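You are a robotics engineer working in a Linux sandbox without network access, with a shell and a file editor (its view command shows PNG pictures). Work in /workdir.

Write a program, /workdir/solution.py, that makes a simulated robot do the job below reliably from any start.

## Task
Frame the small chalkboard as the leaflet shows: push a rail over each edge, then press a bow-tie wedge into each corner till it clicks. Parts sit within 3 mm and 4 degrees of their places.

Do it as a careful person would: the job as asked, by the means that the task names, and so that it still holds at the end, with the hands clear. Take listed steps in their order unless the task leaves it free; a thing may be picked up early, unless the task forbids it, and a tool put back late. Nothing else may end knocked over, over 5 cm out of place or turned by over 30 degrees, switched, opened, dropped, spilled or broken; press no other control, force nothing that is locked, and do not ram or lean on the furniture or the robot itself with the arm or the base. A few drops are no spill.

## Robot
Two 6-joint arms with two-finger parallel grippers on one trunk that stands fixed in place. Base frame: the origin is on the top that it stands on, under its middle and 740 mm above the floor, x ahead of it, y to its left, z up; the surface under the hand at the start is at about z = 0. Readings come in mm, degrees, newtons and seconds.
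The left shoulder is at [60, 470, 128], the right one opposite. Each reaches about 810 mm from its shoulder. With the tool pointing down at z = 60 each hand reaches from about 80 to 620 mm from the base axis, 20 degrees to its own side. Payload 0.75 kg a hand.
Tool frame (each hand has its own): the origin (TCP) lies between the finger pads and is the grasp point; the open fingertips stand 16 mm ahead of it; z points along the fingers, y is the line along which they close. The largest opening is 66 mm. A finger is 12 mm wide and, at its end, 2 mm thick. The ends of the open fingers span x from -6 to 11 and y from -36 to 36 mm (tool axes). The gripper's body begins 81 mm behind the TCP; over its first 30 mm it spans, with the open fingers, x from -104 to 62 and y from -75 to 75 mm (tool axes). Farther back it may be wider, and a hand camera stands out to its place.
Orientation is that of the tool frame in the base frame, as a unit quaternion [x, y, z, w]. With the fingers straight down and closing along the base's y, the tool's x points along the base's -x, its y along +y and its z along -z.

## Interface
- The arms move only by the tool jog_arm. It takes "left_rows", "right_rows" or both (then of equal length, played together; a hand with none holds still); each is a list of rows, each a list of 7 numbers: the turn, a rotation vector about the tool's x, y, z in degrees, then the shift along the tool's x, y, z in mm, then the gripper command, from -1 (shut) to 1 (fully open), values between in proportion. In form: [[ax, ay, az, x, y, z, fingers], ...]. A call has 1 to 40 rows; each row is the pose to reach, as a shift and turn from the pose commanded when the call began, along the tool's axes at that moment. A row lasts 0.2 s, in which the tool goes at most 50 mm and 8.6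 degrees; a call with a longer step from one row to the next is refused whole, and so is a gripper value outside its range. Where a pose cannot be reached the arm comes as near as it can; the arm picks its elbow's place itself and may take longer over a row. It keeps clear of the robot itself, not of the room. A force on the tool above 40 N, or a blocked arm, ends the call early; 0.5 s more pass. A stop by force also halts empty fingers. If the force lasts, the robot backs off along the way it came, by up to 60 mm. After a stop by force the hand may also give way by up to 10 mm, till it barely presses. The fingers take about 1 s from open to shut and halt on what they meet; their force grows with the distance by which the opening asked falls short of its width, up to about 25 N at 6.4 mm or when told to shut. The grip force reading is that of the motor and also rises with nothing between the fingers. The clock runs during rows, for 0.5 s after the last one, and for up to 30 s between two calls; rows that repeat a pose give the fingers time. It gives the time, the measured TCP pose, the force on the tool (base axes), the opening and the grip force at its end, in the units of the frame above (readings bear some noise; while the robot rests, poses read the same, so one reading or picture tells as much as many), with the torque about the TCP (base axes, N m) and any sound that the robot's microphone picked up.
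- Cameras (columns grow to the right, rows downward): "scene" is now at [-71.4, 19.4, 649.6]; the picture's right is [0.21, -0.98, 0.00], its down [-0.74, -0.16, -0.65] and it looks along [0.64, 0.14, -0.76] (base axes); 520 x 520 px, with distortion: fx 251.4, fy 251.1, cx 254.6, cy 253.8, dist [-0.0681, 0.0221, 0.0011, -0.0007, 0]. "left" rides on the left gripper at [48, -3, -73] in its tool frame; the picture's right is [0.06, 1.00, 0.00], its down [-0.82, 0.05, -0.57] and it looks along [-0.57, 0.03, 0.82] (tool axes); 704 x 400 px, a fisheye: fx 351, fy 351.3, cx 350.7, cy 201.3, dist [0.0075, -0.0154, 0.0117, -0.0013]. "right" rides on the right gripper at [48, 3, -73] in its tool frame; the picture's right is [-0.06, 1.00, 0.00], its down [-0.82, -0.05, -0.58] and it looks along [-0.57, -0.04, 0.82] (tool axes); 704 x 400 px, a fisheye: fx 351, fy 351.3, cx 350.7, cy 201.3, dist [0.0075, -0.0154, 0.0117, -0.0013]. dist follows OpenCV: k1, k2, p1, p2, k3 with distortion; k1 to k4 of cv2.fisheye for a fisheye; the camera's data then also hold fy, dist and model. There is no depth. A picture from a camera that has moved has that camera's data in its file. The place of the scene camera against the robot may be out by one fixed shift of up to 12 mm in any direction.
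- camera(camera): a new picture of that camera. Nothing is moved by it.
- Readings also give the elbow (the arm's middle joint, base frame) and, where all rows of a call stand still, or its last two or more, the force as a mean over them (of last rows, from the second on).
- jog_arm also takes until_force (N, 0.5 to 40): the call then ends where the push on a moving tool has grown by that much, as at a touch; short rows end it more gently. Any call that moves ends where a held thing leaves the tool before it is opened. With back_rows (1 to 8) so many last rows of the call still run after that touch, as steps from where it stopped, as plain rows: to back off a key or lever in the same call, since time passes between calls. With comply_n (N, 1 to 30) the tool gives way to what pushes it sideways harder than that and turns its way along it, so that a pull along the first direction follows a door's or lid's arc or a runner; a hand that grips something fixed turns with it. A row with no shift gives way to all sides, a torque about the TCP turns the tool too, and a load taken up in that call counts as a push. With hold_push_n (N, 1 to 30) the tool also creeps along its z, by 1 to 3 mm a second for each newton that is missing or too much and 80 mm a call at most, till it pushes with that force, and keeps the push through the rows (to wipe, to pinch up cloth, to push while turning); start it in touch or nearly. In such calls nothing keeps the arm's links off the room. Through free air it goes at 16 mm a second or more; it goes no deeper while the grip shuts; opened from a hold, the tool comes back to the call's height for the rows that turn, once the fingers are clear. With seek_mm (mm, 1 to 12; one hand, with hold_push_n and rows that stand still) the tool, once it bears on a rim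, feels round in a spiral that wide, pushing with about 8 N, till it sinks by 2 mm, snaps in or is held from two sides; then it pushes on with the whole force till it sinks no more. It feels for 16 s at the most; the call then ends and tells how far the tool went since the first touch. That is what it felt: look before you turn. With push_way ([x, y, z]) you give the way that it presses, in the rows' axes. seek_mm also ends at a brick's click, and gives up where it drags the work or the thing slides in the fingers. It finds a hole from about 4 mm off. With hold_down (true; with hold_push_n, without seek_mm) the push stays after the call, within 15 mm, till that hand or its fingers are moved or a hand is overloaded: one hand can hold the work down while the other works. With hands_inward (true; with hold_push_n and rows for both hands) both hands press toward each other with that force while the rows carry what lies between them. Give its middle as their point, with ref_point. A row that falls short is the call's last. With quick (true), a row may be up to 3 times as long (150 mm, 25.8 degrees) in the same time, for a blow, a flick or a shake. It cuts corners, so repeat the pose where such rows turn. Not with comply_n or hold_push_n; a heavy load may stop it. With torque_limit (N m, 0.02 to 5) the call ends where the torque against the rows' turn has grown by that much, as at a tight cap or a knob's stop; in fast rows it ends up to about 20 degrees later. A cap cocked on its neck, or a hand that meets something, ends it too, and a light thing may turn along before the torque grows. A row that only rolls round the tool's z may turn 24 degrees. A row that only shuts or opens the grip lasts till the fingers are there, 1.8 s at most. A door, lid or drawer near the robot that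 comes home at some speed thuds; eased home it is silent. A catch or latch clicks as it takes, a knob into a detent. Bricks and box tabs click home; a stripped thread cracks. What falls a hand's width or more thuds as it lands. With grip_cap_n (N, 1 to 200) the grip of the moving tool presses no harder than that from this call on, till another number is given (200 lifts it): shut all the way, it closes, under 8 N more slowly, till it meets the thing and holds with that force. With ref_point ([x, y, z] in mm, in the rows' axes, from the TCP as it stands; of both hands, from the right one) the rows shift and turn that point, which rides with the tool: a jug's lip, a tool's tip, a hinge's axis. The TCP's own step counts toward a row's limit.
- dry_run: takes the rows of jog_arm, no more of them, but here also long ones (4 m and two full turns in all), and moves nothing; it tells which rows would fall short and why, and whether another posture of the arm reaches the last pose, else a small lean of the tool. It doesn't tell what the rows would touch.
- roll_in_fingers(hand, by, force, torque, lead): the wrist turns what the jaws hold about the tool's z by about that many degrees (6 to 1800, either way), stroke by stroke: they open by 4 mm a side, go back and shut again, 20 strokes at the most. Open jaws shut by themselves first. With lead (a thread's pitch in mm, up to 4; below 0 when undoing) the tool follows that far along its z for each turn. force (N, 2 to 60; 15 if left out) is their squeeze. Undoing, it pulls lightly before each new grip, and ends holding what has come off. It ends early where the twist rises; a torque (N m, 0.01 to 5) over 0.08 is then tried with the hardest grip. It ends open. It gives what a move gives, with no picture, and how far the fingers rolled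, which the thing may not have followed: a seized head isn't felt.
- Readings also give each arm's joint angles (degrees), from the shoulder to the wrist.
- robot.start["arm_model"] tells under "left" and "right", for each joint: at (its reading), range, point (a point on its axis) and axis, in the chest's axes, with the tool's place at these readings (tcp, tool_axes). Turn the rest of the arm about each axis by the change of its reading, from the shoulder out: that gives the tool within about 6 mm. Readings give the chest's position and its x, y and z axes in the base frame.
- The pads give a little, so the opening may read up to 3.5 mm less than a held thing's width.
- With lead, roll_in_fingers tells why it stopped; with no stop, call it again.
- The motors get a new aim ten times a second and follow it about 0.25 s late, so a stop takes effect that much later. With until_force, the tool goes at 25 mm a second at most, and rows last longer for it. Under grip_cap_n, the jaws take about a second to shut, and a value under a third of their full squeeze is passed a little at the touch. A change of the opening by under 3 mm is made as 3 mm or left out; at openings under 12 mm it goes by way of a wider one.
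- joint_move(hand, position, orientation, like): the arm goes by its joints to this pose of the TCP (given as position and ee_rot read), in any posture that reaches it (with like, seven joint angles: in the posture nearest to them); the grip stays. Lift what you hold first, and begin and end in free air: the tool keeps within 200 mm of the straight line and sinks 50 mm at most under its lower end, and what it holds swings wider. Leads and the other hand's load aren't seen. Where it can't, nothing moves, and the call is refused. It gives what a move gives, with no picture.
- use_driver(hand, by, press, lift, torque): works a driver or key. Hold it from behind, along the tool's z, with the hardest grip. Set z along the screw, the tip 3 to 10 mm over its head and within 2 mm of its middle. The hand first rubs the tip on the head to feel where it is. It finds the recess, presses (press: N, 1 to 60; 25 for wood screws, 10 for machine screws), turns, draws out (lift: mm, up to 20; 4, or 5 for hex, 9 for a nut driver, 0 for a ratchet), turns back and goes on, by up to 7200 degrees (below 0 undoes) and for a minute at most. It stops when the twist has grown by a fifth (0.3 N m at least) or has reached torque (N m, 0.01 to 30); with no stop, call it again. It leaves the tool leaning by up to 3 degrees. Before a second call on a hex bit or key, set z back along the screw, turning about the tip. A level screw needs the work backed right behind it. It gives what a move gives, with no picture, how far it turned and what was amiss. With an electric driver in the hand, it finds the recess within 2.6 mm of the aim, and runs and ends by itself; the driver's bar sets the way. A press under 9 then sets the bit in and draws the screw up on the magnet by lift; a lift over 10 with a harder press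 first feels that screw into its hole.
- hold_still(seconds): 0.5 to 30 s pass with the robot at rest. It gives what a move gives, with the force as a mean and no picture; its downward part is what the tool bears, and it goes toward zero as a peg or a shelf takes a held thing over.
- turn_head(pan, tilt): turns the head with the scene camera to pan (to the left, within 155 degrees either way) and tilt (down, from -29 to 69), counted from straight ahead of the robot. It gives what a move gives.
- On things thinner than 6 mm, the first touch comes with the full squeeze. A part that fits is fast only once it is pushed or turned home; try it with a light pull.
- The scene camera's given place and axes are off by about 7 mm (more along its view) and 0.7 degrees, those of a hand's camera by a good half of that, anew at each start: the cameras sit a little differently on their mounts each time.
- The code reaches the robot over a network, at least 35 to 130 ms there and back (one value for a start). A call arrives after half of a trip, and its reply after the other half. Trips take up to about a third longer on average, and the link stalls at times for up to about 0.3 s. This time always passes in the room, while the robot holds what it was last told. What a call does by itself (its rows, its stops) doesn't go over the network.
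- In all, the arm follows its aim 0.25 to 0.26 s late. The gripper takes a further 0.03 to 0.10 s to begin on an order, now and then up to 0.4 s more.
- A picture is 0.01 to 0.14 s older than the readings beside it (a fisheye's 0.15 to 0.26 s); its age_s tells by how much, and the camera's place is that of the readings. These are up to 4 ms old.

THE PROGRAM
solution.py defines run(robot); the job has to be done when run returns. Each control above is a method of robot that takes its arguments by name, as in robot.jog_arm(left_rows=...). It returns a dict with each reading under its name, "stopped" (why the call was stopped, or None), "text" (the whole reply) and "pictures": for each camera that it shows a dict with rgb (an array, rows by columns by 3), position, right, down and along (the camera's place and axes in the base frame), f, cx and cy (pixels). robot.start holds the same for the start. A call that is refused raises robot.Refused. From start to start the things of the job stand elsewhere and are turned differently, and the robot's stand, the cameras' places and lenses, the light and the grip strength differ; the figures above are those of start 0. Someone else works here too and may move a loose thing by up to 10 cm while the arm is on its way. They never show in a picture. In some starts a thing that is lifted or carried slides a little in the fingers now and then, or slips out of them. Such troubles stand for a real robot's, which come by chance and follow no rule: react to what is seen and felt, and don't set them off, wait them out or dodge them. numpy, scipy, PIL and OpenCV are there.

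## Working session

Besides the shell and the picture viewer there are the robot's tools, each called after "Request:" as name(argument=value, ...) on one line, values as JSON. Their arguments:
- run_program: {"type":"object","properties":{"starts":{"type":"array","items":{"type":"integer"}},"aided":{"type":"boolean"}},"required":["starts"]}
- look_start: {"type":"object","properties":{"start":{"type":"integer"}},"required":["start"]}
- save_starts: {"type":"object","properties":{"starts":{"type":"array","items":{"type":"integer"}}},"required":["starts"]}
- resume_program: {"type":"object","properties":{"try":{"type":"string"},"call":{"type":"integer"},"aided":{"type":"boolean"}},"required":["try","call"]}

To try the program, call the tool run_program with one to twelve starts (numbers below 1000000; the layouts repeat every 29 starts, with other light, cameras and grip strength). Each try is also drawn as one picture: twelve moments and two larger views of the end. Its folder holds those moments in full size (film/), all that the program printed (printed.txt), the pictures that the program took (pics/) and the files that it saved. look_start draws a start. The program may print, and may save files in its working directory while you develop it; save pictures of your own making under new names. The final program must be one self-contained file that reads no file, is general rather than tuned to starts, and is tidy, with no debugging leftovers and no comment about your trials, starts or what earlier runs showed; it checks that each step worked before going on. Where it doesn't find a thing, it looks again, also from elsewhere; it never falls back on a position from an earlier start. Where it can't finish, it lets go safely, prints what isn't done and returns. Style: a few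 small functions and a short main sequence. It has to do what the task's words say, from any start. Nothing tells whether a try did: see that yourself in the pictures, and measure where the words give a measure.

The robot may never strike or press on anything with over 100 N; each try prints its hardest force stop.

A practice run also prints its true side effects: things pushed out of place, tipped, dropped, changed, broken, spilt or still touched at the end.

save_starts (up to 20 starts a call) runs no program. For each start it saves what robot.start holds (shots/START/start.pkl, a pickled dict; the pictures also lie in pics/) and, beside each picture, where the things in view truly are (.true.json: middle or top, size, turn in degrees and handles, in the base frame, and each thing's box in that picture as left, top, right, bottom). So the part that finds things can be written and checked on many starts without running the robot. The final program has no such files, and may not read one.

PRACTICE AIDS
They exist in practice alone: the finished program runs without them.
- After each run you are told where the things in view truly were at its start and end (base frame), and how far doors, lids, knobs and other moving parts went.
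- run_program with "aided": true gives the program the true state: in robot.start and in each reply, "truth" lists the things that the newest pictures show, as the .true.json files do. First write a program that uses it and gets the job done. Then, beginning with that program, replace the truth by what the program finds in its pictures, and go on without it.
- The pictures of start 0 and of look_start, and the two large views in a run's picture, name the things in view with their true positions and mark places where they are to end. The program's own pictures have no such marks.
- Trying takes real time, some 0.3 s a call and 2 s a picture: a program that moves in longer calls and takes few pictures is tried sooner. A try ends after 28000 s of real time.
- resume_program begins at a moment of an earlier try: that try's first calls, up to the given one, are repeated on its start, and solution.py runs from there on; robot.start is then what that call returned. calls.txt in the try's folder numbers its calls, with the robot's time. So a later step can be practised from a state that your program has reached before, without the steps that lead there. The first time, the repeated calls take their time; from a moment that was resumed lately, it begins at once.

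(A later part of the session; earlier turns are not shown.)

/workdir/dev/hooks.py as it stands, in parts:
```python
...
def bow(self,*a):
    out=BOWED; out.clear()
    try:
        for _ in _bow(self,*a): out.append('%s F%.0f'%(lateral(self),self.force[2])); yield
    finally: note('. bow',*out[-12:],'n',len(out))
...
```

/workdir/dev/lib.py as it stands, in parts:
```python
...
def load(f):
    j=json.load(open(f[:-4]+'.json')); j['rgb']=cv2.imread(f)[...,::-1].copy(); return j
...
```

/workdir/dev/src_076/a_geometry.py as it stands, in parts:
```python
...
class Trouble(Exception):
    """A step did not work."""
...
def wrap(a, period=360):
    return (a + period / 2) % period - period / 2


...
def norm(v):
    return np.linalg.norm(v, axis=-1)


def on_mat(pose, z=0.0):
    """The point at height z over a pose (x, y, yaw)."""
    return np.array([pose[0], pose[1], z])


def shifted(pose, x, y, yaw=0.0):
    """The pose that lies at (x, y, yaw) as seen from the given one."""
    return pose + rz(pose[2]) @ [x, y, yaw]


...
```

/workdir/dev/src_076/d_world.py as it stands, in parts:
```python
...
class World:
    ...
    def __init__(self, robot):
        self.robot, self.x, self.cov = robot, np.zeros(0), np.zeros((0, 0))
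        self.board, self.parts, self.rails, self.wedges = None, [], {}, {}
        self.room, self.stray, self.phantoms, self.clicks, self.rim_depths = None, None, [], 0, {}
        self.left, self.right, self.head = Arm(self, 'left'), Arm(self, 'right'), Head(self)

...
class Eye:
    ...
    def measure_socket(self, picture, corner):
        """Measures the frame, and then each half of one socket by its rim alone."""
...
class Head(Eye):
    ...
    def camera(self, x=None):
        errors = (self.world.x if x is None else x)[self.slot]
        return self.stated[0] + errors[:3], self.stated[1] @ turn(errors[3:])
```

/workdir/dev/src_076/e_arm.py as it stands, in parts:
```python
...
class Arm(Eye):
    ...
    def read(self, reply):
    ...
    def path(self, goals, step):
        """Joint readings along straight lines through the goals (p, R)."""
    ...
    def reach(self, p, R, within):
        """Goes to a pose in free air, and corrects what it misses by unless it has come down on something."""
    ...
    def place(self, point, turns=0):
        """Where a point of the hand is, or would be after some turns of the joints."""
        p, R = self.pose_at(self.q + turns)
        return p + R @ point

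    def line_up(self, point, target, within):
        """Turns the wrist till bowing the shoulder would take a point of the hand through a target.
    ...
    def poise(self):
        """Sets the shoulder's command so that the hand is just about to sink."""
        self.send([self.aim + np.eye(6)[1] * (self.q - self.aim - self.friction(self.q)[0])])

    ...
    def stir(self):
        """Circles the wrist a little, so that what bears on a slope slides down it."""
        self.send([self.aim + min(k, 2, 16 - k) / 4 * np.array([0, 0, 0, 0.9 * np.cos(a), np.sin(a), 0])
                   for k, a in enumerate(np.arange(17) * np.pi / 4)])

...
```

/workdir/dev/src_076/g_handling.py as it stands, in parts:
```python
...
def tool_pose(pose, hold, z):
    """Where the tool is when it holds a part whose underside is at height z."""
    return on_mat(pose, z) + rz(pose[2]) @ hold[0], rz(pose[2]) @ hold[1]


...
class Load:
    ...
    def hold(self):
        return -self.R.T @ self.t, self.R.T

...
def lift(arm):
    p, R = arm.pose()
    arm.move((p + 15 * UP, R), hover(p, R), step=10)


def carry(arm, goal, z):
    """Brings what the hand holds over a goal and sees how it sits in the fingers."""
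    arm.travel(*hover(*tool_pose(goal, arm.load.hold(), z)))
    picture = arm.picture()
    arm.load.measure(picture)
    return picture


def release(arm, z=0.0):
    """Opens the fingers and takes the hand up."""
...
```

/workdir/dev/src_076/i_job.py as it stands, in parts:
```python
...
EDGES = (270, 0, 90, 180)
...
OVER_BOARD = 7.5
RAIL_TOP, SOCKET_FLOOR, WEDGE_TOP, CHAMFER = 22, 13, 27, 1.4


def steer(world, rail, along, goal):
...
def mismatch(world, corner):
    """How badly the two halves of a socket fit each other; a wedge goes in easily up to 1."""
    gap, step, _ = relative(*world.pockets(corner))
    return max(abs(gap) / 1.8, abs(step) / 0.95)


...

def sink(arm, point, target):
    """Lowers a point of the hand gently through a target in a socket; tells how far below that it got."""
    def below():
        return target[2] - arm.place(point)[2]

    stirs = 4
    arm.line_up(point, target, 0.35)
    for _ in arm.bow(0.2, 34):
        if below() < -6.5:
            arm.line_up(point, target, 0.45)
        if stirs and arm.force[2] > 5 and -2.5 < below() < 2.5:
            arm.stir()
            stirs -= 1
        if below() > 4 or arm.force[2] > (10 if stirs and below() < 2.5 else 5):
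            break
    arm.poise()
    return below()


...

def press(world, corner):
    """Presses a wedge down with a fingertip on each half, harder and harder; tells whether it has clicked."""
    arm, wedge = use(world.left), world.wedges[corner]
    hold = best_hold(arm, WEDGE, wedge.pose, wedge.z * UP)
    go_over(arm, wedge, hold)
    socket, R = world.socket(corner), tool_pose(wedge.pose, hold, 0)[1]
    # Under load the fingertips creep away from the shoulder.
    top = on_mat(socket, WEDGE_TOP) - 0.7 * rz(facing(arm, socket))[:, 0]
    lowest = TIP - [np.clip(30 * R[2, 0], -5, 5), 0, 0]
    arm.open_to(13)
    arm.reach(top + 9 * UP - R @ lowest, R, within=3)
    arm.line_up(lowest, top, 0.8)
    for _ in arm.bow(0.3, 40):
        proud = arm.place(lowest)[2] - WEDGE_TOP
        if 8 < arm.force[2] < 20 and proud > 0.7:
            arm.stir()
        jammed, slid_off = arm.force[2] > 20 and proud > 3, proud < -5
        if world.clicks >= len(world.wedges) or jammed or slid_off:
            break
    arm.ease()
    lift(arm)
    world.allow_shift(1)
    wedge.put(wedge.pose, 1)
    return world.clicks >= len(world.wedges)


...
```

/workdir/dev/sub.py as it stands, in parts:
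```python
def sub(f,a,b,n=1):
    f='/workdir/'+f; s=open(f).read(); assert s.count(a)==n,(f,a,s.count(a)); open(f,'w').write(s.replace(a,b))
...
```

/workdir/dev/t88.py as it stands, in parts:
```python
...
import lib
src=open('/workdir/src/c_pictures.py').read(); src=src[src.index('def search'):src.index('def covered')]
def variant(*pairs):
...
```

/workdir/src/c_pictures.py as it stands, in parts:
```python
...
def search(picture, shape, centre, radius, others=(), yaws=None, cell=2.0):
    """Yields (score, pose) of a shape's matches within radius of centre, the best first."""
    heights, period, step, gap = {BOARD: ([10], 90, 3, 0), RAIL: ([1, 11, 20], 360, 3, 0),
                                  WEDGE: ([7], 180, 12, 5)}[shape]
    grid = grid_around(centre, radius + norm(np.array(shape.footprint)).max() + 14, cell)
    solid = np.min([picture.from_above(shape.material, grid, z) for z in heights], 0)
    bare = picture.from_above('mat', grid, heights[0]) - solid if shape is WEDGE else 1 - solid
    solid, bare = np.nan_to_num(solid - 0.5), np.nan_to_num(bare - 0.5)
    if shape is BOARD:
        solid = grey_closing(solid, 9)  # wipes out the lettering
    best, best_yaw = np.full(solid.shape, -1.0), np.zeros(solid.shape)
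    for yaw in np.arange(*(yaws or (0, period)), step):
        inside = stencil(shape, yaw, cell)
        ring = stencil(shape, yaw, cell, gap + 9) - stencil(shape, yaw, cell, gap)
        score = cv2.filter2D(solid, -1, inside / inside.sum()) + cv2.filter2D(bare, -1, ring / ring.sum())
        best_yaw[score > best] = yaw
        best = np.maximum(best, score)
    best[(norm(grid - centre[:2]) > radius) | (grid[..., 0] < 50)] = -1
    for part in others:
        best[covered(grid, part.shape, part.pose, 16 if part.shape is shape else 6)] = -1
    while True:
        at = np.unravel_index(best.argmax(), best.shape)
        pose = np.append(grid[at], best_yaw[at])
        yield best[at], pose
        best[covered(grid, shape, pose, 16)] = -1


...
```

```bash
cd /workdir; python - <<'E'
import sys
sys.path.insert(0,'dev')
from sub import *
sub('src/c_pictures.py',"heights[0]) - solid if shape","heights[0]) - solid / 2 if shape")
s=open('src/i_job.py').read()
a=s.index('def sink('); b=s.index('def press(')
new='''def sink(arm, point, target, stirs):
    """Lowers a point of the hand gently through a target till it bears; tells how far below that it got."""
    def below():
        return target[2] - arm.place(point)[2]

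    arm.line_up(point, target, 0.35 if stirs else 1.5)
    for _ in arm.bow(0.2, 34):
        if stirs and below() < -6.5:
            arm.line_up(point, target, 0.45)
        if stirs and arm.force[2] > 5 and -2.5 < below() < 2:
            arm.stir()
            stirs -= 1
        if below() > 4 or arm.force[2] > (10 if stirs and below() < 2 else 6):
            break
    arm.poise()
    return below()


def sight_socket(arm, corner, goal):
    """Looks at a socket past the wedge in the hand; gives the wedge's pose in it."""
    if not arm.measure_socket(carry(arm, goal, RAIL_TOP), corner) or mismatch(arm.world, corner) > 2:
        raise Trouble('the rails do not meet in a corner')
    socket = arm.world.socket(corner)
    return shifted(socket, 0, 0, 180 * (abs(wrap(goal[2] - socket[2])) > 90))


def lower(arm, pose, rim, stirs):
    """Lowers the wedge in the hand at a pose; gives the height at which its underside comes to rest."""
    arm.reach(*tool_pose(pose, arm.load.hold(), rim + 10), within=3)
    return rim - CHAMFER - sink(arm, arm.load.t, on_mat(pose, rim - CHAMFER), stirs)


def insert(arm, corner, goal):
    """Sets the wedge in the hand into a socket, after feeling for the height of the rim right beside it."""
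    goal = sight_socket(arm, corner, goal)
    rim = lower(arm, shifted(goal, 5, 0), RAIL_TOP, 0)
    for _ in range(6):
        arm.load.rocking = 4
        lift(arm)
        goal = shifted(sight_socket(arm, corner, goal), 0, ASIDES[arm.world.aims[corner] % len(ASIDES)])
        arm.world.aims[corner] += 1
        # The camera looks at a slant, so a socket that lies lower than it seems is also farther off.
        sight = arm.place(arm.load.t) - arm.camera()[0]
        goal[:2] += (RAIL_TOP - rim) * sight[:2] / norm(sight)
        if lower(arm, goal, rim, 4) < rim - CHAMFER - 0.9:
            return release(arm, SOCKET_FLOOR)
    raise Trouble('a wedge does not go into its socket')


'''
open('src/i_job.py','w').write(s[:a]+new+s[b:])
sub('src/i_job.py',"RAIL_TOP, SOCKET_FLOOR, WEDGE_TOP, CHAMFER = 22, 13, 27, 1.4\n","RAIL_TOP, SOCKET_FLOOR, WEDGE_TOP, CHAMFER = 22, 13, 27, 1.4\nASIDES = (0, 0, 0.8, -0.8, 1.6, -1.6)\n")
sub('src/d_world.py',"self.room, self.stray, self.phantoms, self.clicks, self.rim_depths = None, None, [], 0, {}","self.room, self.stray, self.phantoms, self.clicks, self.aims = None, None, [], 0, dict.fromkeys(EDGES, 0)")
E
./build.sh dev/hooks.py; cat > dev/tr.sh <<'E'
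for d in runs/$1*/; do echo "$(basename $d): $(grep -E '^ *[0-9]+ {2,4}!! (fit_|recover|find)' $d/trace.txt | sed -E "s/^ *([0-9]+) +!! ([a-z_]+) [A-Za-z]+\('?([^']*)'?\)/\1 \3;/" | cut -c1-60 | tr '\n' ' ') | $(awk '/ sink left/{m=$NF; on=1} on&&/ -> -?[0-9]/{if(m==0) printf " [%.1f]",$3+1.4; else printf " %.1f",$3; on=0} /heard.*snap/{printf "*"}' $d/trace.txt)"; done
E
```

```text
1813 solution.py
undefined LAST in measure
undefined ENDFIT in measure
undefined LAST in ms
undefined LAST in lm
undefined SNAP in unsnap
```

Request:
run_program(starts=[141,143,122,124,131,135])

```text
start 141: the program ran to its end; ended at 1359 s after 750 calls; force stops 0; side effects: none; picture: runs/082_start141/film.png
truly, at the start (base frame, mm): grooved frame rail middle [369.0, 396.0, 11.0], turned -170.0 degrees; grooved frame rail middle [312.0, -82.0, 11.0], turned 168.0 degrees; grooved frame rail middle [421.0, -188.0, 11.0], turned -167.0 degrees; grooved frame rail middle [377.0, 299.0, 11.0], turned 172.0 degrees; bow-tie wedge middle [365.0, 487.0, 7.0], turned 109.0 degrees; bow-tie wedge middle [540.0, 483.0, 7.0], turned 111.0 degrees; bow-tie wedge middle [243.0, 23.0, 7.0], turned 166.0 degrees; bow-tie wedge middle [237.0, 82.0, 7.0], turned 102.0 degrees; pumpkin rib middle [365.0, -349.0, 67.0], turned 90.0 degrees; pumpkin rib middle [430.0, -349.0, 67.0], turned 90.0 degrees; slotted oak stand middle [365.0, -535.0, 64.0], turned -90.0 degrees; pumpkin rib middle [300.0, -349.0, 67.0], turned 90.0 degrees; pumpkin leaflet middle [619.0, -535.0, 133.0], turned -90.0 degrees; lantern roof middle [285.0, 672.0, 34.0], turned -88.0 degrees; small lettered chalkboard middle [360.0, 125.0, 8.0], turned -90.0 degrees; grooved corner post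 middle [310.0, 800.0, 70.0], turned 0.0 degrees
truly, at the end (base frame, mm): grooved frame rail middle [357.0, 217.0, 11.0], turned -179.0 degrees; grooved frame rail middle [361.0, 32.0, 11.0], turned 1.0 degrees; grooved frame rail middle [267.0, 123.0, 11.0], turned -89.0 degrees; grooved frame rail middle [451.0, 127.0, 11.0], turned 91.0 degrees; bow-tie wedge middle [270.0, 33.0, 20.0], turned -89.0 degrees; bow-tie wedge middle [450.0, 36.0, 20.0], turned 1.0 degrees; bow-tie wedge middle [447.0, 216.0, 20.0], turned -89.0 degrees; bow-tie wedge middle [267.0, 213.0, 20.0], turned -179.0 degrees; pumpkin rib middle [300.0, -349.0, 67.0], turned 90.0 degrees; pumpkin rib middle [365.0, -349.0, 67.0], turned 90.0 degrees; pumpkin rib middle [430.0, -349.0, 67.0], turned 90.0 degrees; slotted oak stand middle [365.0, -535.0, 64.0], turned -90.0 degrees; lantern roof middle [285.0, 672.0, 34.0], turned -88.0 degrees; carrying ring middle [150.0, 730.0, 24.0], turned -60.0 degrees; grooved corner post middle [310.0, 800.0, 70.0], turned 0.0 degrees; grooved corner post middle [380.0, 800.0, 70.0], turned 90.0 degrees
The chalkboard is framed.
cpu 56.730180843 calls 750 pics 107

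start 143: the program ran to its end; ended at 1829 s after 994 calls; force stops 0; side effects: none; picture: runs/082_start143/film.png
truly, at the start (base frame, mm): grooved frame rail middle [313.0, 454.0, 11.0], turned 170.0 degrees; grooved frame rail middle [225.0, -17.0, 11.0], turned 10.0 degrees; grooved frame rail middle [425.0, -160.0, 11.0], turned 4.0 degrees; grooved frame rail middle [370.0, 354.0, 11.0], turned -173.0 degrees; bow-tie wedge middle [395.0, 529.0, 7.0], turned -3.0 degrees; bow-tie wedge middle [349.0, 272.0, 7.0], turned -153.0 degrees; bow-tie wedge middle [568.0, -222.0, 7.0], turned 13.0 degrees; bow-tie wedge middle [405.0, -45.0, 7.0], turned 141.0 degrees; small lettered chalkboard middle [360.0, 125.0, 8.0], turned -90.0 degrees; frame leaflet middle [616.0, 110.0, 133.0], turned -91.0 degrees; pumpkin rib middle [365.0, -349.0, 67.0], turned 90.0 degrees; pumpkin rib middle [300.0, -349.0, 67.0], turned 90.0 degrees; pumpkin rib middle [430.0, -349.0, 67.0], turned 90.0 degrees; lantern roof middle [285.0, 672.0, 34.0], turned -88.0 degrees; mug middle [635.0, 685.0, 48.0], turned 60.0 degrees
truly, at the end (base frame, mm): grooved frame rail middle [357.0, 220.0, 11.0], turned -178.0 degrees; grooved frame rail middle [268.0, 125.0, 11.0], turned -88.0 degrees; grooved frame rail middle [364.0, 36.0, 11.0], turned 2.0 degrees; grooved frame rail middle [453.0, 131.0, 11.0], turned 92.0 degrees; bow-tie wedge middle [273.0, 35.0, 20.0], turned -88.0 degrees; bow-tie wedge middle [454.0, 41.0, 20.0], turned 2.0 degrees; bow-tie wedge middle [267.0, 215.0, 20.0], turned -178.0 degrees; bow-tie wedge middle [447.0, 220.0, 20.0], turned -88.0 degrees; pumpkin rib middle [300.0, -349.0, 67.0], turned 90.0 degrees; pumpkin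 rib middle [365.0, -349.0, 67.0], turned 90.0 degrees; pumpkin rib middle [430.0, -349.0, 67.0], turned 90.0 degrees; slotted oak stand middle [365.0, -535.0, 64.0], turned -90.0 degrees; lantern roof middle [285.0, 672.0, 34.0], turned -88.0 degrees; carrying ring middle [150.0, 730.0, 24.0], turned -60.0 degrees; grooved corner post middle [310.0, 800.0, 70.0], turned 0.0 degrees; grooved corner post middle [380.0, 800.0, 70.0], turned 90.0 degrees
The chalkboard is framed.
cpu 50.091694708 calls 994 pics 115

start 122: the program ran to its end; ended at 2053 s after 1124 calls; force stops 0; side effects: none; picture: runs/082_start122/film.png
truly, at the start (base frame, mm): grooved frame rail middle [363.0, 394.0, 11.0], turned -15.0 degrees; grooved frame rail middle [259.0, -80.0, 11.0], turned 168.0 degrees; grooved frame rail middle [207.0, -194.0, 11.0], turned 14.0 degrees; grooved frame rail middle [206.0, 300.0, 11.0], turned 0.0 degrees; bow-tie wedge middle [405.0, 510.0, 7.0], turned 38.0 degrees; bow-tie wedge middle [349.0, 265.0, 7.0], turned 173.0 degrees; bow-tie wedge middle [486.0, -160.0, 7.0], turned 76.0 degrees; bow-tie wedge middle [352.0, -3.0, 7.0], turned 0.0 degrees; pumpkin leaflet middle [519.0, -535.0, 133.0], turned -90.0 degrees; pumpkin rib middle [330.0, -349.0, 67.0], turned 90.0 degrees; frame leaflet middle [504.0, 115.0, 133.0], turned -89.0 degrees; small lettered chalkboard middle [260.0, 125.0, 8.0], turned -90.0 degrees; pumpkin rib middle [265.0, -349.0, 67.0], turned 90.0 degrees; slotted oak stand middle [265.0, -535.0, 64.0], turned -90.0 degrees; pumpkin rib middle [200.0, -349.0, 67.0], turned 90.0 degrees; mug middle [535.0, 685.0, 48.0], turned 60.0 degrees
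truly, at the end (base frame, mm): grooved frame rail middle [264.0, 224.0, 11.0], turned -179.0 degrees; grooved frame rail middle [172.0, 131.0, 11.0], turned -90.0 degrees; grooved frame rail middle [266.0, 39.0, 11.0], turned 1.0 degrees; grooved frame rail middle [357.0, 132.0, 11.0], turned 90.0 degrees; bow-tie wedge middle [175.0, 41.0, 20.0], turned -89.0 degrees; bow-tie wedge middle [355.0, 42.0, 20.0], turned -180.0 degrees; bow-tie wedge middle [174.0, 221.0, 20.0], turned -180.0 degrees; bow-tie wedge middle [354.0, 222.0, 20.0], turned 90.0 degrees; pumpkin rib middle [265.0, -349.0, 67.0], turned 90.0 degrees; pumpkin rib middle [200.0, -349.0, 67.0], turned 90.0 degrees; pumpkin rib middle [330.0, -349.0, 67.0], turned 90.0 degrees; slotted oak stand middle [265.0, -535.0, 64.0], turned -90.0 degrees; lantern roof middle [185.0, 672.0, 34.0], turned -88.0 degrees; pumpkin leaflet middle [519.0, -535.0, 133.0], turned -90.0 degrees; grooved corner post middle [210.0, 800.0, 70.0], turned 0.0 degrees; grooved corner post middle [280.0, 800.0, 70.0], turned 90.0 degrees
The chalkboard is framed.
cpu 72.580837614 calls 1124 pics 150

start 124: the program ran to its end; ended at 1742 s after 928 calls; force stops 0; side effects: none; picture: runs/082_start124/film.png
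truly, at the start (base frame, mm): grooved frame rail middle [437.0, 385.0, 11.0], turned -180.0 degrees; grooved frame rail middle [343.0, -78.0, 11.0], turned 2.0 degrees; grooved frame rail middle [296.0, -190.0, 11.0], turned 29.0 degrees; grooved frame rail middle [367.0, 329.0, 11.0], turned -179.0 degrees; bow-tie wedge middle [222.0, 124.0, 7.0], turned 5.0 degrees; bow-tie wedge middle [458.0, 264.0, 7.0], turned 75.0 degrees; bow-tie wedge middle [486.0, -216.0, 7.0], turned -161.0 degrees; bow-tie wedge middle [163.0, 49.0, 7.0], turned 40.0 degrees; small lettered chalkboard middle [360.0, 125.0, 8.0], turned -90.0 degrees; pumpkin rib middle [365.0, -349.0, 67.0], turned 90.0 degrees; pumpkin rib middle [300.0, -349.0, 67.0], turned 90.0 degrees; pumpkin rib middle [430.0, -349.0, 67.0], turned 90.0 degrees; frame leaflet middle [611.0, 131.0, 133.0], turned -91.0 degrees
truly, at the end (base frame, mm): grooved frame rail middle [359.0, 212.0, 11.0], turned 179.0 degrees; grooved frame rail middle [357.0, 28.0, 11.0], turned -1.0 degrees; grooved frame rail middle [266.0, 121.0, 11.0], turned -90.0 degrees; grooved frame rail middle [450.0, 119.0, 11.0], turned 90.0 degrees; bow-tie wedge middle [449.0, 209.0, 20.0], turned 89.0 degrees; bow-tie wedge middle [447.0, 29.0, 20.0], turned -1.0 degrees; bow-tie wedge middle [269.0, 211.0, 20.0], turned -1.0 degrees; bow-tie wedge middle [267.0, 31.0, 20.0], turned -91.0 degrees; pumpkin rib middle [300.0, -349.0, 67.0], turned 90.0 degrees; pumpkin rib middle [365.0, -349.0, 67.0], turned 90.0 degrees; pumpkin rib middle [430.0, -349.0, 67.0], turned 90.0 degrees; slotted oak stand middle [365.0, -535.0, 64.0], turned -90.0 degrees; lantern roof middle [285.0, 672.0, 34.0], turned -88.0 degrees; carrying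 ring middle [150.0, 730.0, 24.0], turned -60.0 degrees; grooved corner post middle [310.0, 800.0, 70.0], turned 0.0 degrees; grooved corner post middle [380.0, 800.0, 70.0], turned 90.0 degrees
The chalkboard is framed.
cpu 51.831491623 calls 928 pics 130

start 131: the program ran to its end; ended at 1294 s after 775 calls; force stops 0; side effects: none; picture: runs/082_start131/film.png
truly, at the start (base frame, mm): grooved frame rail middle [292.0, 434.0, 11.0], turned 0.0 degrees; grooved frame rail middle [133.0, 138.0, 11.0], turned 79.0 degrees; grooved frame rail middle [185.0, -77.0, 11.0], turned -27.0 degrees; grooved frame rail middle [276.0, 352.0, 11.0], turned 170.0 degrees; bow-tie wedge middle [367.0, 559.0, 7.0], turned 114.0 degrees; bow-tie wedge middle [197.0, 513.0, 7.0], turned -101.0 degrees; bow-tie wedge middle [460.0, -121.0, 7.0], turned 63.0 degrees; bow-tie wedge middle [374.0, 22.0, 7.0], turned 145.0 degrees; slotted oak stand middle [315.0, -485.0, 64.0], turned -90.0 degrees; pumpkin leaflet middle [569.0, -485.0, 133.0], turned -90.0 degrees; pumpkin rib middle [380.0, -299.0, 67.0], turned 90.0 degrees; pumpkin rib middle [315.0, -299.0, 67.0], turned 90.0 degrees; pumpkin rib middle [250.0, -299.0, 67.0], turned 90.0 degrees; small lettered chalkboard middle [310.0, 175.0, 8.0], turned -90.0 degrees; frame leaflet middle [542.0, 194.0, 133.0], turned -92.0 degrees
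truly, at the end (base frame, mm): grooved frame rail middle [313.0, 264.0, 11.0], turned -180.0 degrees; grooved frame rail middle [221.0, 171.0, 11.0], turned -89.0 degrees; grooved frame rail middle [314.0, 80.0, 11.0], turned 0.0 degrees; grooved frame rail middle [406.0, 172.0, 11.0], turned 90.0 degrees; bow-tie wedge middle [404.0, 82.0, 20.0], turned 0.0 degrees; bow-tie wedge middle [224.0, 81.0, 20.0], turned 90.0 degrees; bow-tie wedge middle [223.0, 262.0, 20.0], turned -179.0 degrees; bow-tie wedge middle [403.0, 262.0, 20.0], turned -89.0 degrees; pumpkin rib middle [250.0, -299.0, 67.0], turned 90.0 degrees; pumpkin rib middle [315.0, -299.0, 67.0], turned 90.0 degrees; pumpkin rib middle [380.0, -299.0, 67.0], turned 90.0 degrees; slotted oak stand middle [315.0, -485.0, 64.0], turned -90.0 degrees; lantern roof middle [235.0, 722.0, 34.0], turned -88.0 degrees; pumpkin leaflet middle [569.0, -485.0, 133.0], turned -90.0 degrees; small lettered chalkboard middle [314.0, 172.0, 8.0], turned -90.0 degrees; grooved corner post middle [260.0, 850.0, 70.0], turned 0.0 degrees
The chalkboard is framed.
cpu 44.827529277 calls 775 pics 109

start 135: the program ran to its end; ended at 1303 s after 726 calls; force stops 0; side effects: none; picture: runs/082_start135/film.png
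truly, at the start (base frame, mm): grooved frame rail middle [222.0, 284.0, 11.0], turned -172.0 degrees; grooved frame rail middle [177.0, -63.0, 11.0], turned -1.0 degrees; grooved frame rail middle [164.0, -161.0, 11.0], turned 0.0 degrees; grooved frame rail middle [112.0, 125.0, 11.0], turned 96.0 degrees; bow-tie wedge middle [337.0, 491.0, 7.0], turned -53.0 degrees; bow-tie wedge middle [379.0, 246.0, 7.0], turned 124.0 degrees; bow-tie wedge middle [372.0, -216.0, 7.0], turned 61.0 degrees; bow-tie wedge middle [241.0, -250.0, 7.0], turned 128.0 degrees; frame leaflet middle [518.0, 96.0, 133.0], turned -90.0 degrees; small lettered chalkboard middle [260.0, 125.0, 8.0], turned -90.0 degrees; pumpkin rib middle [330.0, -349.0, 67.0], turned 90.0 degrees; pumpkin rib middle [265.0, -349.0, 67.0], turned 90.0 degrees; pumpkin rib middle [200.0, -349.0, 67.0], turned 90.0 degrees
truly, at the end (base frame, mm): grooved frame rail middle [261.0, 218.0, 11.0], turned 179.0 degrees; grooved frame rail middle [353.0, 124.0, 11.0], turned 90.0 degrees; grooved frame rail middle [261.0, 33.0, 11.0], turned 0.0 degrees; grooved frame rail middle [169.0, 126.0, 11.0], turned -90.0 degrees; bow-tie wedge middle [170.0, 36.0, 20.0], turned -91.0 degrees; bow-tie wedge middle [351.0, 35.0, 20.0], turned -1.0 degrees; bow-tie wedge middle [352.0, 214.0, 20.0], turned 89.0 degrees; bow-tie wedge middle [171.0, 217.0, 20.0], turned 0.0 degrees; pumpkin rib middle [265.0, -349.0, 67.0], turned 90.0 degrees; pumpkin rib middle [200.0, -349.0, 67.0], turned 90.0 degrees; pumpkin rib middle [330.0, -349.0, 67.0], turned 90.0 degrees; slotted oak stand middle [265.0, -535.0, 64.0], turned -90.0 degrees; lantern roof middle [185.0, 672.0, 34.0], turned -88.0 degrees; pumpkin leaflet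 middle [519.0, -535.0, 133.0], turned -90.0 degrees; grooved corner post middle [280.0, 800.0, 70.0], turned 90.0 degrees; grooved corner post middle [210.0, 800.0, 70.0], turned 0.0 degrees
The chalkboard is framed.
cpu 45.296126525 calls 726 pics 103
```

```bash
cd /workdir; bash dev/tr.sh 082; grep -E "\. bow" runs/082_start143/trace.txt | sed -n 1,7p | cut -c1-420
```

```text
082_start122: 75 a part is not where it was; 149 a part slipped out of the fingers; 504 the rails do not meet in a corner; 1004 a part has slid to the fingertips;  |  [-1.1] -0.2 -0.5 [-0.7] 4.6* [2.1] 6.0* [2.2] -0.7 -0.3 4.2* [0.3] 3.6*
082_start124: 390 a wedge did not click;  |  [-3.4] 3.2 [0.4] 4.1* [-0.6] 5.2* [-1.4] 3.0* [-0.1] 4.3*
082_start131:  |  [-0.6] -0.8 3.5* [1.0] 1.9* [1.4] 3.0* [-0.2] 2.0*
082_start135:  |  [-0.5] 4.3* [0.7] 3.8* [1.3] 3.7* [0.3] 4.3*
082_start141: 94 a part slipped out of the fingers; 117 a part is not where it was;  |  [1.6] 2.0* [1.0] -1.1 3.1* [-1.2] 4.8* [-0.4] 4.8*
082_start143: 469 a wedge did not click;  |  [-1.9] -0.6 0.2 0.9 3.6 [-4.2] 4.5* [2.0] -1.2 4.4* [2.0] 2.8* [1.3] 3.3*
293        . bow [-0.0 0.1 28.4] F2 [-0.1 0.4 26.4] F1 [-0.5 1.2 24.0] F1 [-0.5 1.2 24.0] F4 [-0.5 1.1 24.0] F6 [-0.4 1.0 24.0] F6 [-0.4 0.8 23.9] F9 n 7
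324        . bow [-0.3 -0.6 32.4] F1 [0.7 -0.1 28.3] F-0 [0.8 -0.3 27.8] F0 [0.3 -0.3 26.3] F1 [0.6 -0.4 24.3] F2 [0.6 -0.7 23.2] F3 [0.6 -0.7 23.2] F5 [0.6 -0.7 23.2] F4 [0.6 -0.8 23.2] F6 s[0.7 -1.0 23.1] F9 [0.7 -1.1 23.1] F12 s[1.0 -1.3 23.0] F12 n 15
351        . bow [0.2 0.3 32.1] F2 [0.1 0.3 31.7] F2 [-0.2 0.7 27.5] F0 [-0.1 0.8 26.3] F2 [0.1 0.3 25.9] F2 [-0.1 0.1 23.2] F4 [-0.1 0.0 23.1] F11 s[0.1 0.2 23.0] F8 [0.1 0.1 22.9] F10 s[0.3 -0.2 22.8] F8 [0.3 -0.2 22.8] F8 s[0.1 -0.3 22.3] F11 n 16
383        . bow [-0.5 0.5 27.2] F-0 [-0.6 0.4 27.1] F1 [-0.3 -0.7 26.2] F2 [-0.4 0.1 22.9] F0 [-0.5 0.1 22.5] F2 [-0.4 -0.0 22.6] F11 s[-0.4 0.2 22.6] F4 [-0.5 0.1 22.6] F4 [-0.5 0.1 22.6] F7 s[-0.4 -0.8 22.2] F10 [-0.5 -0.9 22.2] F10 s[-0.7 -2.2 21.4] F10 n 17
416        . bow [0.2 -0.9 24.4] F2 [0.5 -1.6 23.4] F2 [0.2 -0.8 21.9] F2 [0.2 -0.9 21.8] F6 s[0.2 -1.0 21.8] F8 [0.2 -1.0 21.8] F4 [0.2 -1.1 21.8] F9 s[-0.0 -1.4 21.2] F8 [0.0 -1.6 21.1] F12 s[0.1 -1.9 20.9] F10 [0.1 -2.0 20.9] F9 s[-0.7 -2.9 18.5] F10 n 19
440      . bow [-0.2 0.9 35.4] F-1 [-0.3 0.6 34.4] F2 [-0.2 0.6 34.2] F4 [-0.2 0.6 34.2] F10 s[-0.2 0.3 34.2] F13 [-0.2 0.1 34.1] F15 s[0.0 -0.3 34.0] F10 [0.1 -0.4 34.0] F12 s[0.2 -0.7 34.0] F12 [0.2 -0.7 34.0] F13 s[0.4 -1.1 34.0] F18 [0.4 -1.3 34.0] F21 n 13
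467      . bow [0.7 -0.6 34.7] F2 [0.7 -0.7 34.7] F4 [0.8 -0.7 34.6] F6 [0.9 -0.9 34.6] F9 s[1.0 -1.0 34.4] F10 [1.0 -1.2 34.5] F13 s[1.4 -2.6 34.1] F14 [1.4 -2.6 34.1] F16 s[1.6 -2.8 34.0] F15 [1.6 -2.9 34.0] F16 s[1.6 -3.1 34.0] F18 [1.6 -3.1 34.0] F22 n 15
```

```bash
cd /workdir; f(){ awk -v a=$2 -v b=$3 '$1>=a&&$1<=b' runs/082_start$1/trace.txt | grep -E "load |sink|\. bow| -> -?[0-9]|insert|gaps" | sed -E 's/gaps (\[[^]]*\]).*share/gap \1/; s/ +/ /g; s/\[-?[0-9.]+ -?[0-9.]+ ([0-9.]+)\] F/\1:/g' | cut -c1-200; }; n=$(grep -m1 ' insert ' runs/082_start124/trace.txt | awk '{print $1}'); f 124 $((n-3)) $((n+50)); echo; f 143 275 416; n=$(grep ' insert ' runs/082_start143/trace.txt | sed -n 2p| awk '{print $1}'); echo; f 143 $((n-3)) $((n+50))
```

```text
294 load [0.87 1. 0.57] [-0.51 0.03 2.93 0.05 -0.27 -0.08] w 27.0
294 insert left 270 [264.33 31.77 -44.7 ]
296 load [0.88 0.82 1. ] [-0.08 0.11 0.48 0.04 -0.18 -0.05] w 27.0
296 gap [-1.47 0.99 0.61] 0.90
297 sink left [ 5.17 0.09 23.34] [268.34 28.7 20.6 ] 0
307 . bow 33.2:0 32.1:1 29.3:0 29.3:-0 26.4:-0 26.0:1 25.4:4 25.4:4 25.3:8 n 9
308 -> -4.80 0.0s
311 load [0.98 0.97 1. ] [-0.06 0.12 4.35 0.03 -3.39 -0.03] w 27.0
311 gap [-0.17 1.33 0.75] 0.91
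312 sink left [ 4.82 0.11 27.63] [264.89 33.65 24. ] 4
336 . bow 34.2:1 32.1:-0 31.4:0 31.2:2 28.0:0 27.3:0 25.8:2 24.2:2 22.1:1 20.8:3 20.8:4 20.8:7 n 13
337 -> 3.16 0.1s

282 load [1. 1. 1.] [-1.38 -0.04 1.95 0.01 -0.39 -0.04] w 26.9
282 insert left 270 [275.93 31.32 -43.46]
284 load [0.96 0.94 1. ] [-0.14 -0.06 0.33 0.01 -0.35 -0.01] w 26.9
284 gap [-0.7 0.01 0.73] 1.00
285 sink left [ 4.05 -0.07 24.14] [279.86 27.72 20.6 ] 0
293 . bow 28.4:2 26.4:1 24.0:1 24.0:4 24.0:6 24.0:6 23.9:9 n 7
294 -> -3.32 0.0s
297 load [0.96 0.94 1. ] [-0.13 -0.04 0.27 0.01 -2.33 -0.04] w 26.9
297 gap [-0.71 0.01 0.88] 1.00
298 sink left [ 3.72 -0.04 24.27] [276.94 31.86 22.52] 4
324 . bow 32.4:1 28.3:-0 27.8:0 26.3:1 24.3:2 23.2:3 23.2:5 23.2:4 23.2:6 s23.1:9 23.1:12 s23.0:12 n 15
325 -> -0.59 0.1s
328 load [1. 1.03 0.94] [-0.23 -0.02 2.65 0. -1.13 -0.03] w 26.9
328 gap [-0.8 -0.07 0.93] 1.00
329 sink left [ 3.43 -0.02 26.76] [277.34 31.37 22.52] 4
351 . bow 32.1:2 31.7:2 27.5:0 26.3:2 25.9:2 23.2:4 23.1:11 s23.0:8 22.9:10 s22.8:8 22.8:8 s22.3:11 n 16
352 -> 0.19 0.1s
355 load [0.98 1. 0.94] [-0.11 -0.01 0.38 0.02 1.01 -0.04] w 26.9
355 gap [-0.79 -0.18 1.42] 0.98
356 sink left [ 3.6 -0.02 26.94] [278.25 32.67 22.52] 4
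383 . bow 27.2:-0 27.1:1 26.2:2 22.9:0 22.5:2 22.6:11 s22.6:4 22.6:4 22.6:7 s22.2:10 22.2:10 s21.4:10 n 17
384 -> 0.88 0.1s
387 load [0.96 0.97 0.94] [-0.08 -0. 0.14 0.04 2.65 -0.08] w 26.9
387 gap [-1.63 -0.34 2.68] 0.98
388 sink left [ 4.08 -0.01 26.89] [276.86 32.17 22.52] 4
416 . bow 24.4:2 23.4:2 21.9:2 21.8:6 s21.8:8 21.8:4 21.8:9 s21.2:8 21.1:12 s20.9:10 20.9:9 s18.5:10 n 19

580 load [0.81 1. 0. ] [-1.44 0.02 1.48 0.05 -0.09 -0.08] w 26.9
580 insert left 270 [275.09 32.9 -43.73]
582 load [0.93 1. 0.62] [-0.06 -0.02 0.1 0.04 -0.3 -0.08] w 26.9
582 gap [-0.56 -0.07 -0.32] 1.00
583 sink left [ 2.71 -0.03 22.02] [278.81 29.46 20.6 ] 0
593 . bow 30.1:2 29.7:3 28.9:1 26.2:2 26.2:4 26.2:6 26.1:5 26.1:9 n 8
594 -> -5.60 0.0s
597 load [1. 1. 1.] [ 0. 0.04 4.45 0.01 -4.69 -0.02] w 26.9
597 gap [-0.34 -0.12 -0.59] 1.00
598 sink left [ 2.43 0.04 26.21] [274.84 33.01 24.8 ] 4
629 . bow 37.0:1 36.0:0 35.6:2 32.7:0 29.7:1 29.6:2 28.2:1 26.0:1 24.9:2 24.1:2 21.5:2 20.4:2 n 13
630 -> 4.53 0.1s
```

```bash
cd /workdir; python - <<'E'
s=open('src/i_job.py').read()
a=s.index('def insert('); b=s.index('def press(')
new='''def insert(arm, corner, goal):
    """Sets the wedge in the hand into a socket. Each time it sits anew in the fingers, it first feels for the rim."""
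    load, aims, seat = arm.load, arm.world.aims, np.inf
    for _ in range(8):
        goal = sight_socket(arm, corner, goal)
        if norm(load.t - seat) > 1.3:
            seat, rim = load.t, lower(arm, shifted(goal, 5, 0), RAIL_TOP, 0)
        else:
            aim = shifted(goal, 0, ASIDES[aims[corner] % len(ASIDES)])
            aims[corner] += 1
            # The camera looks at a slant, so a socket that lies lower than it seems is also farther off.
            sight = arm.place(load.t) - arm.camera()[0]
            aim[:2] += (RAIL_TOP - rim) * sight[:2] / norm(sight)
            if lower(arm, aim, rim, 4) < rim - CHAMFER - 0.9:
                return release(arm, SOCKET_FLOOR)
        load.rocking = 4
        lift(arm)
    raise Trouble('a wedge does not go into its socket')


'''
open('src/i_job.py','w').write(s[:a]+new+s[b:])
E
./build.sh dev/hooks.py | head -1
```

```text
1816 solution.pyException ignored on flushing sys.stdout:
BrokenPipeError: [Errno 32] Broken pipe
```

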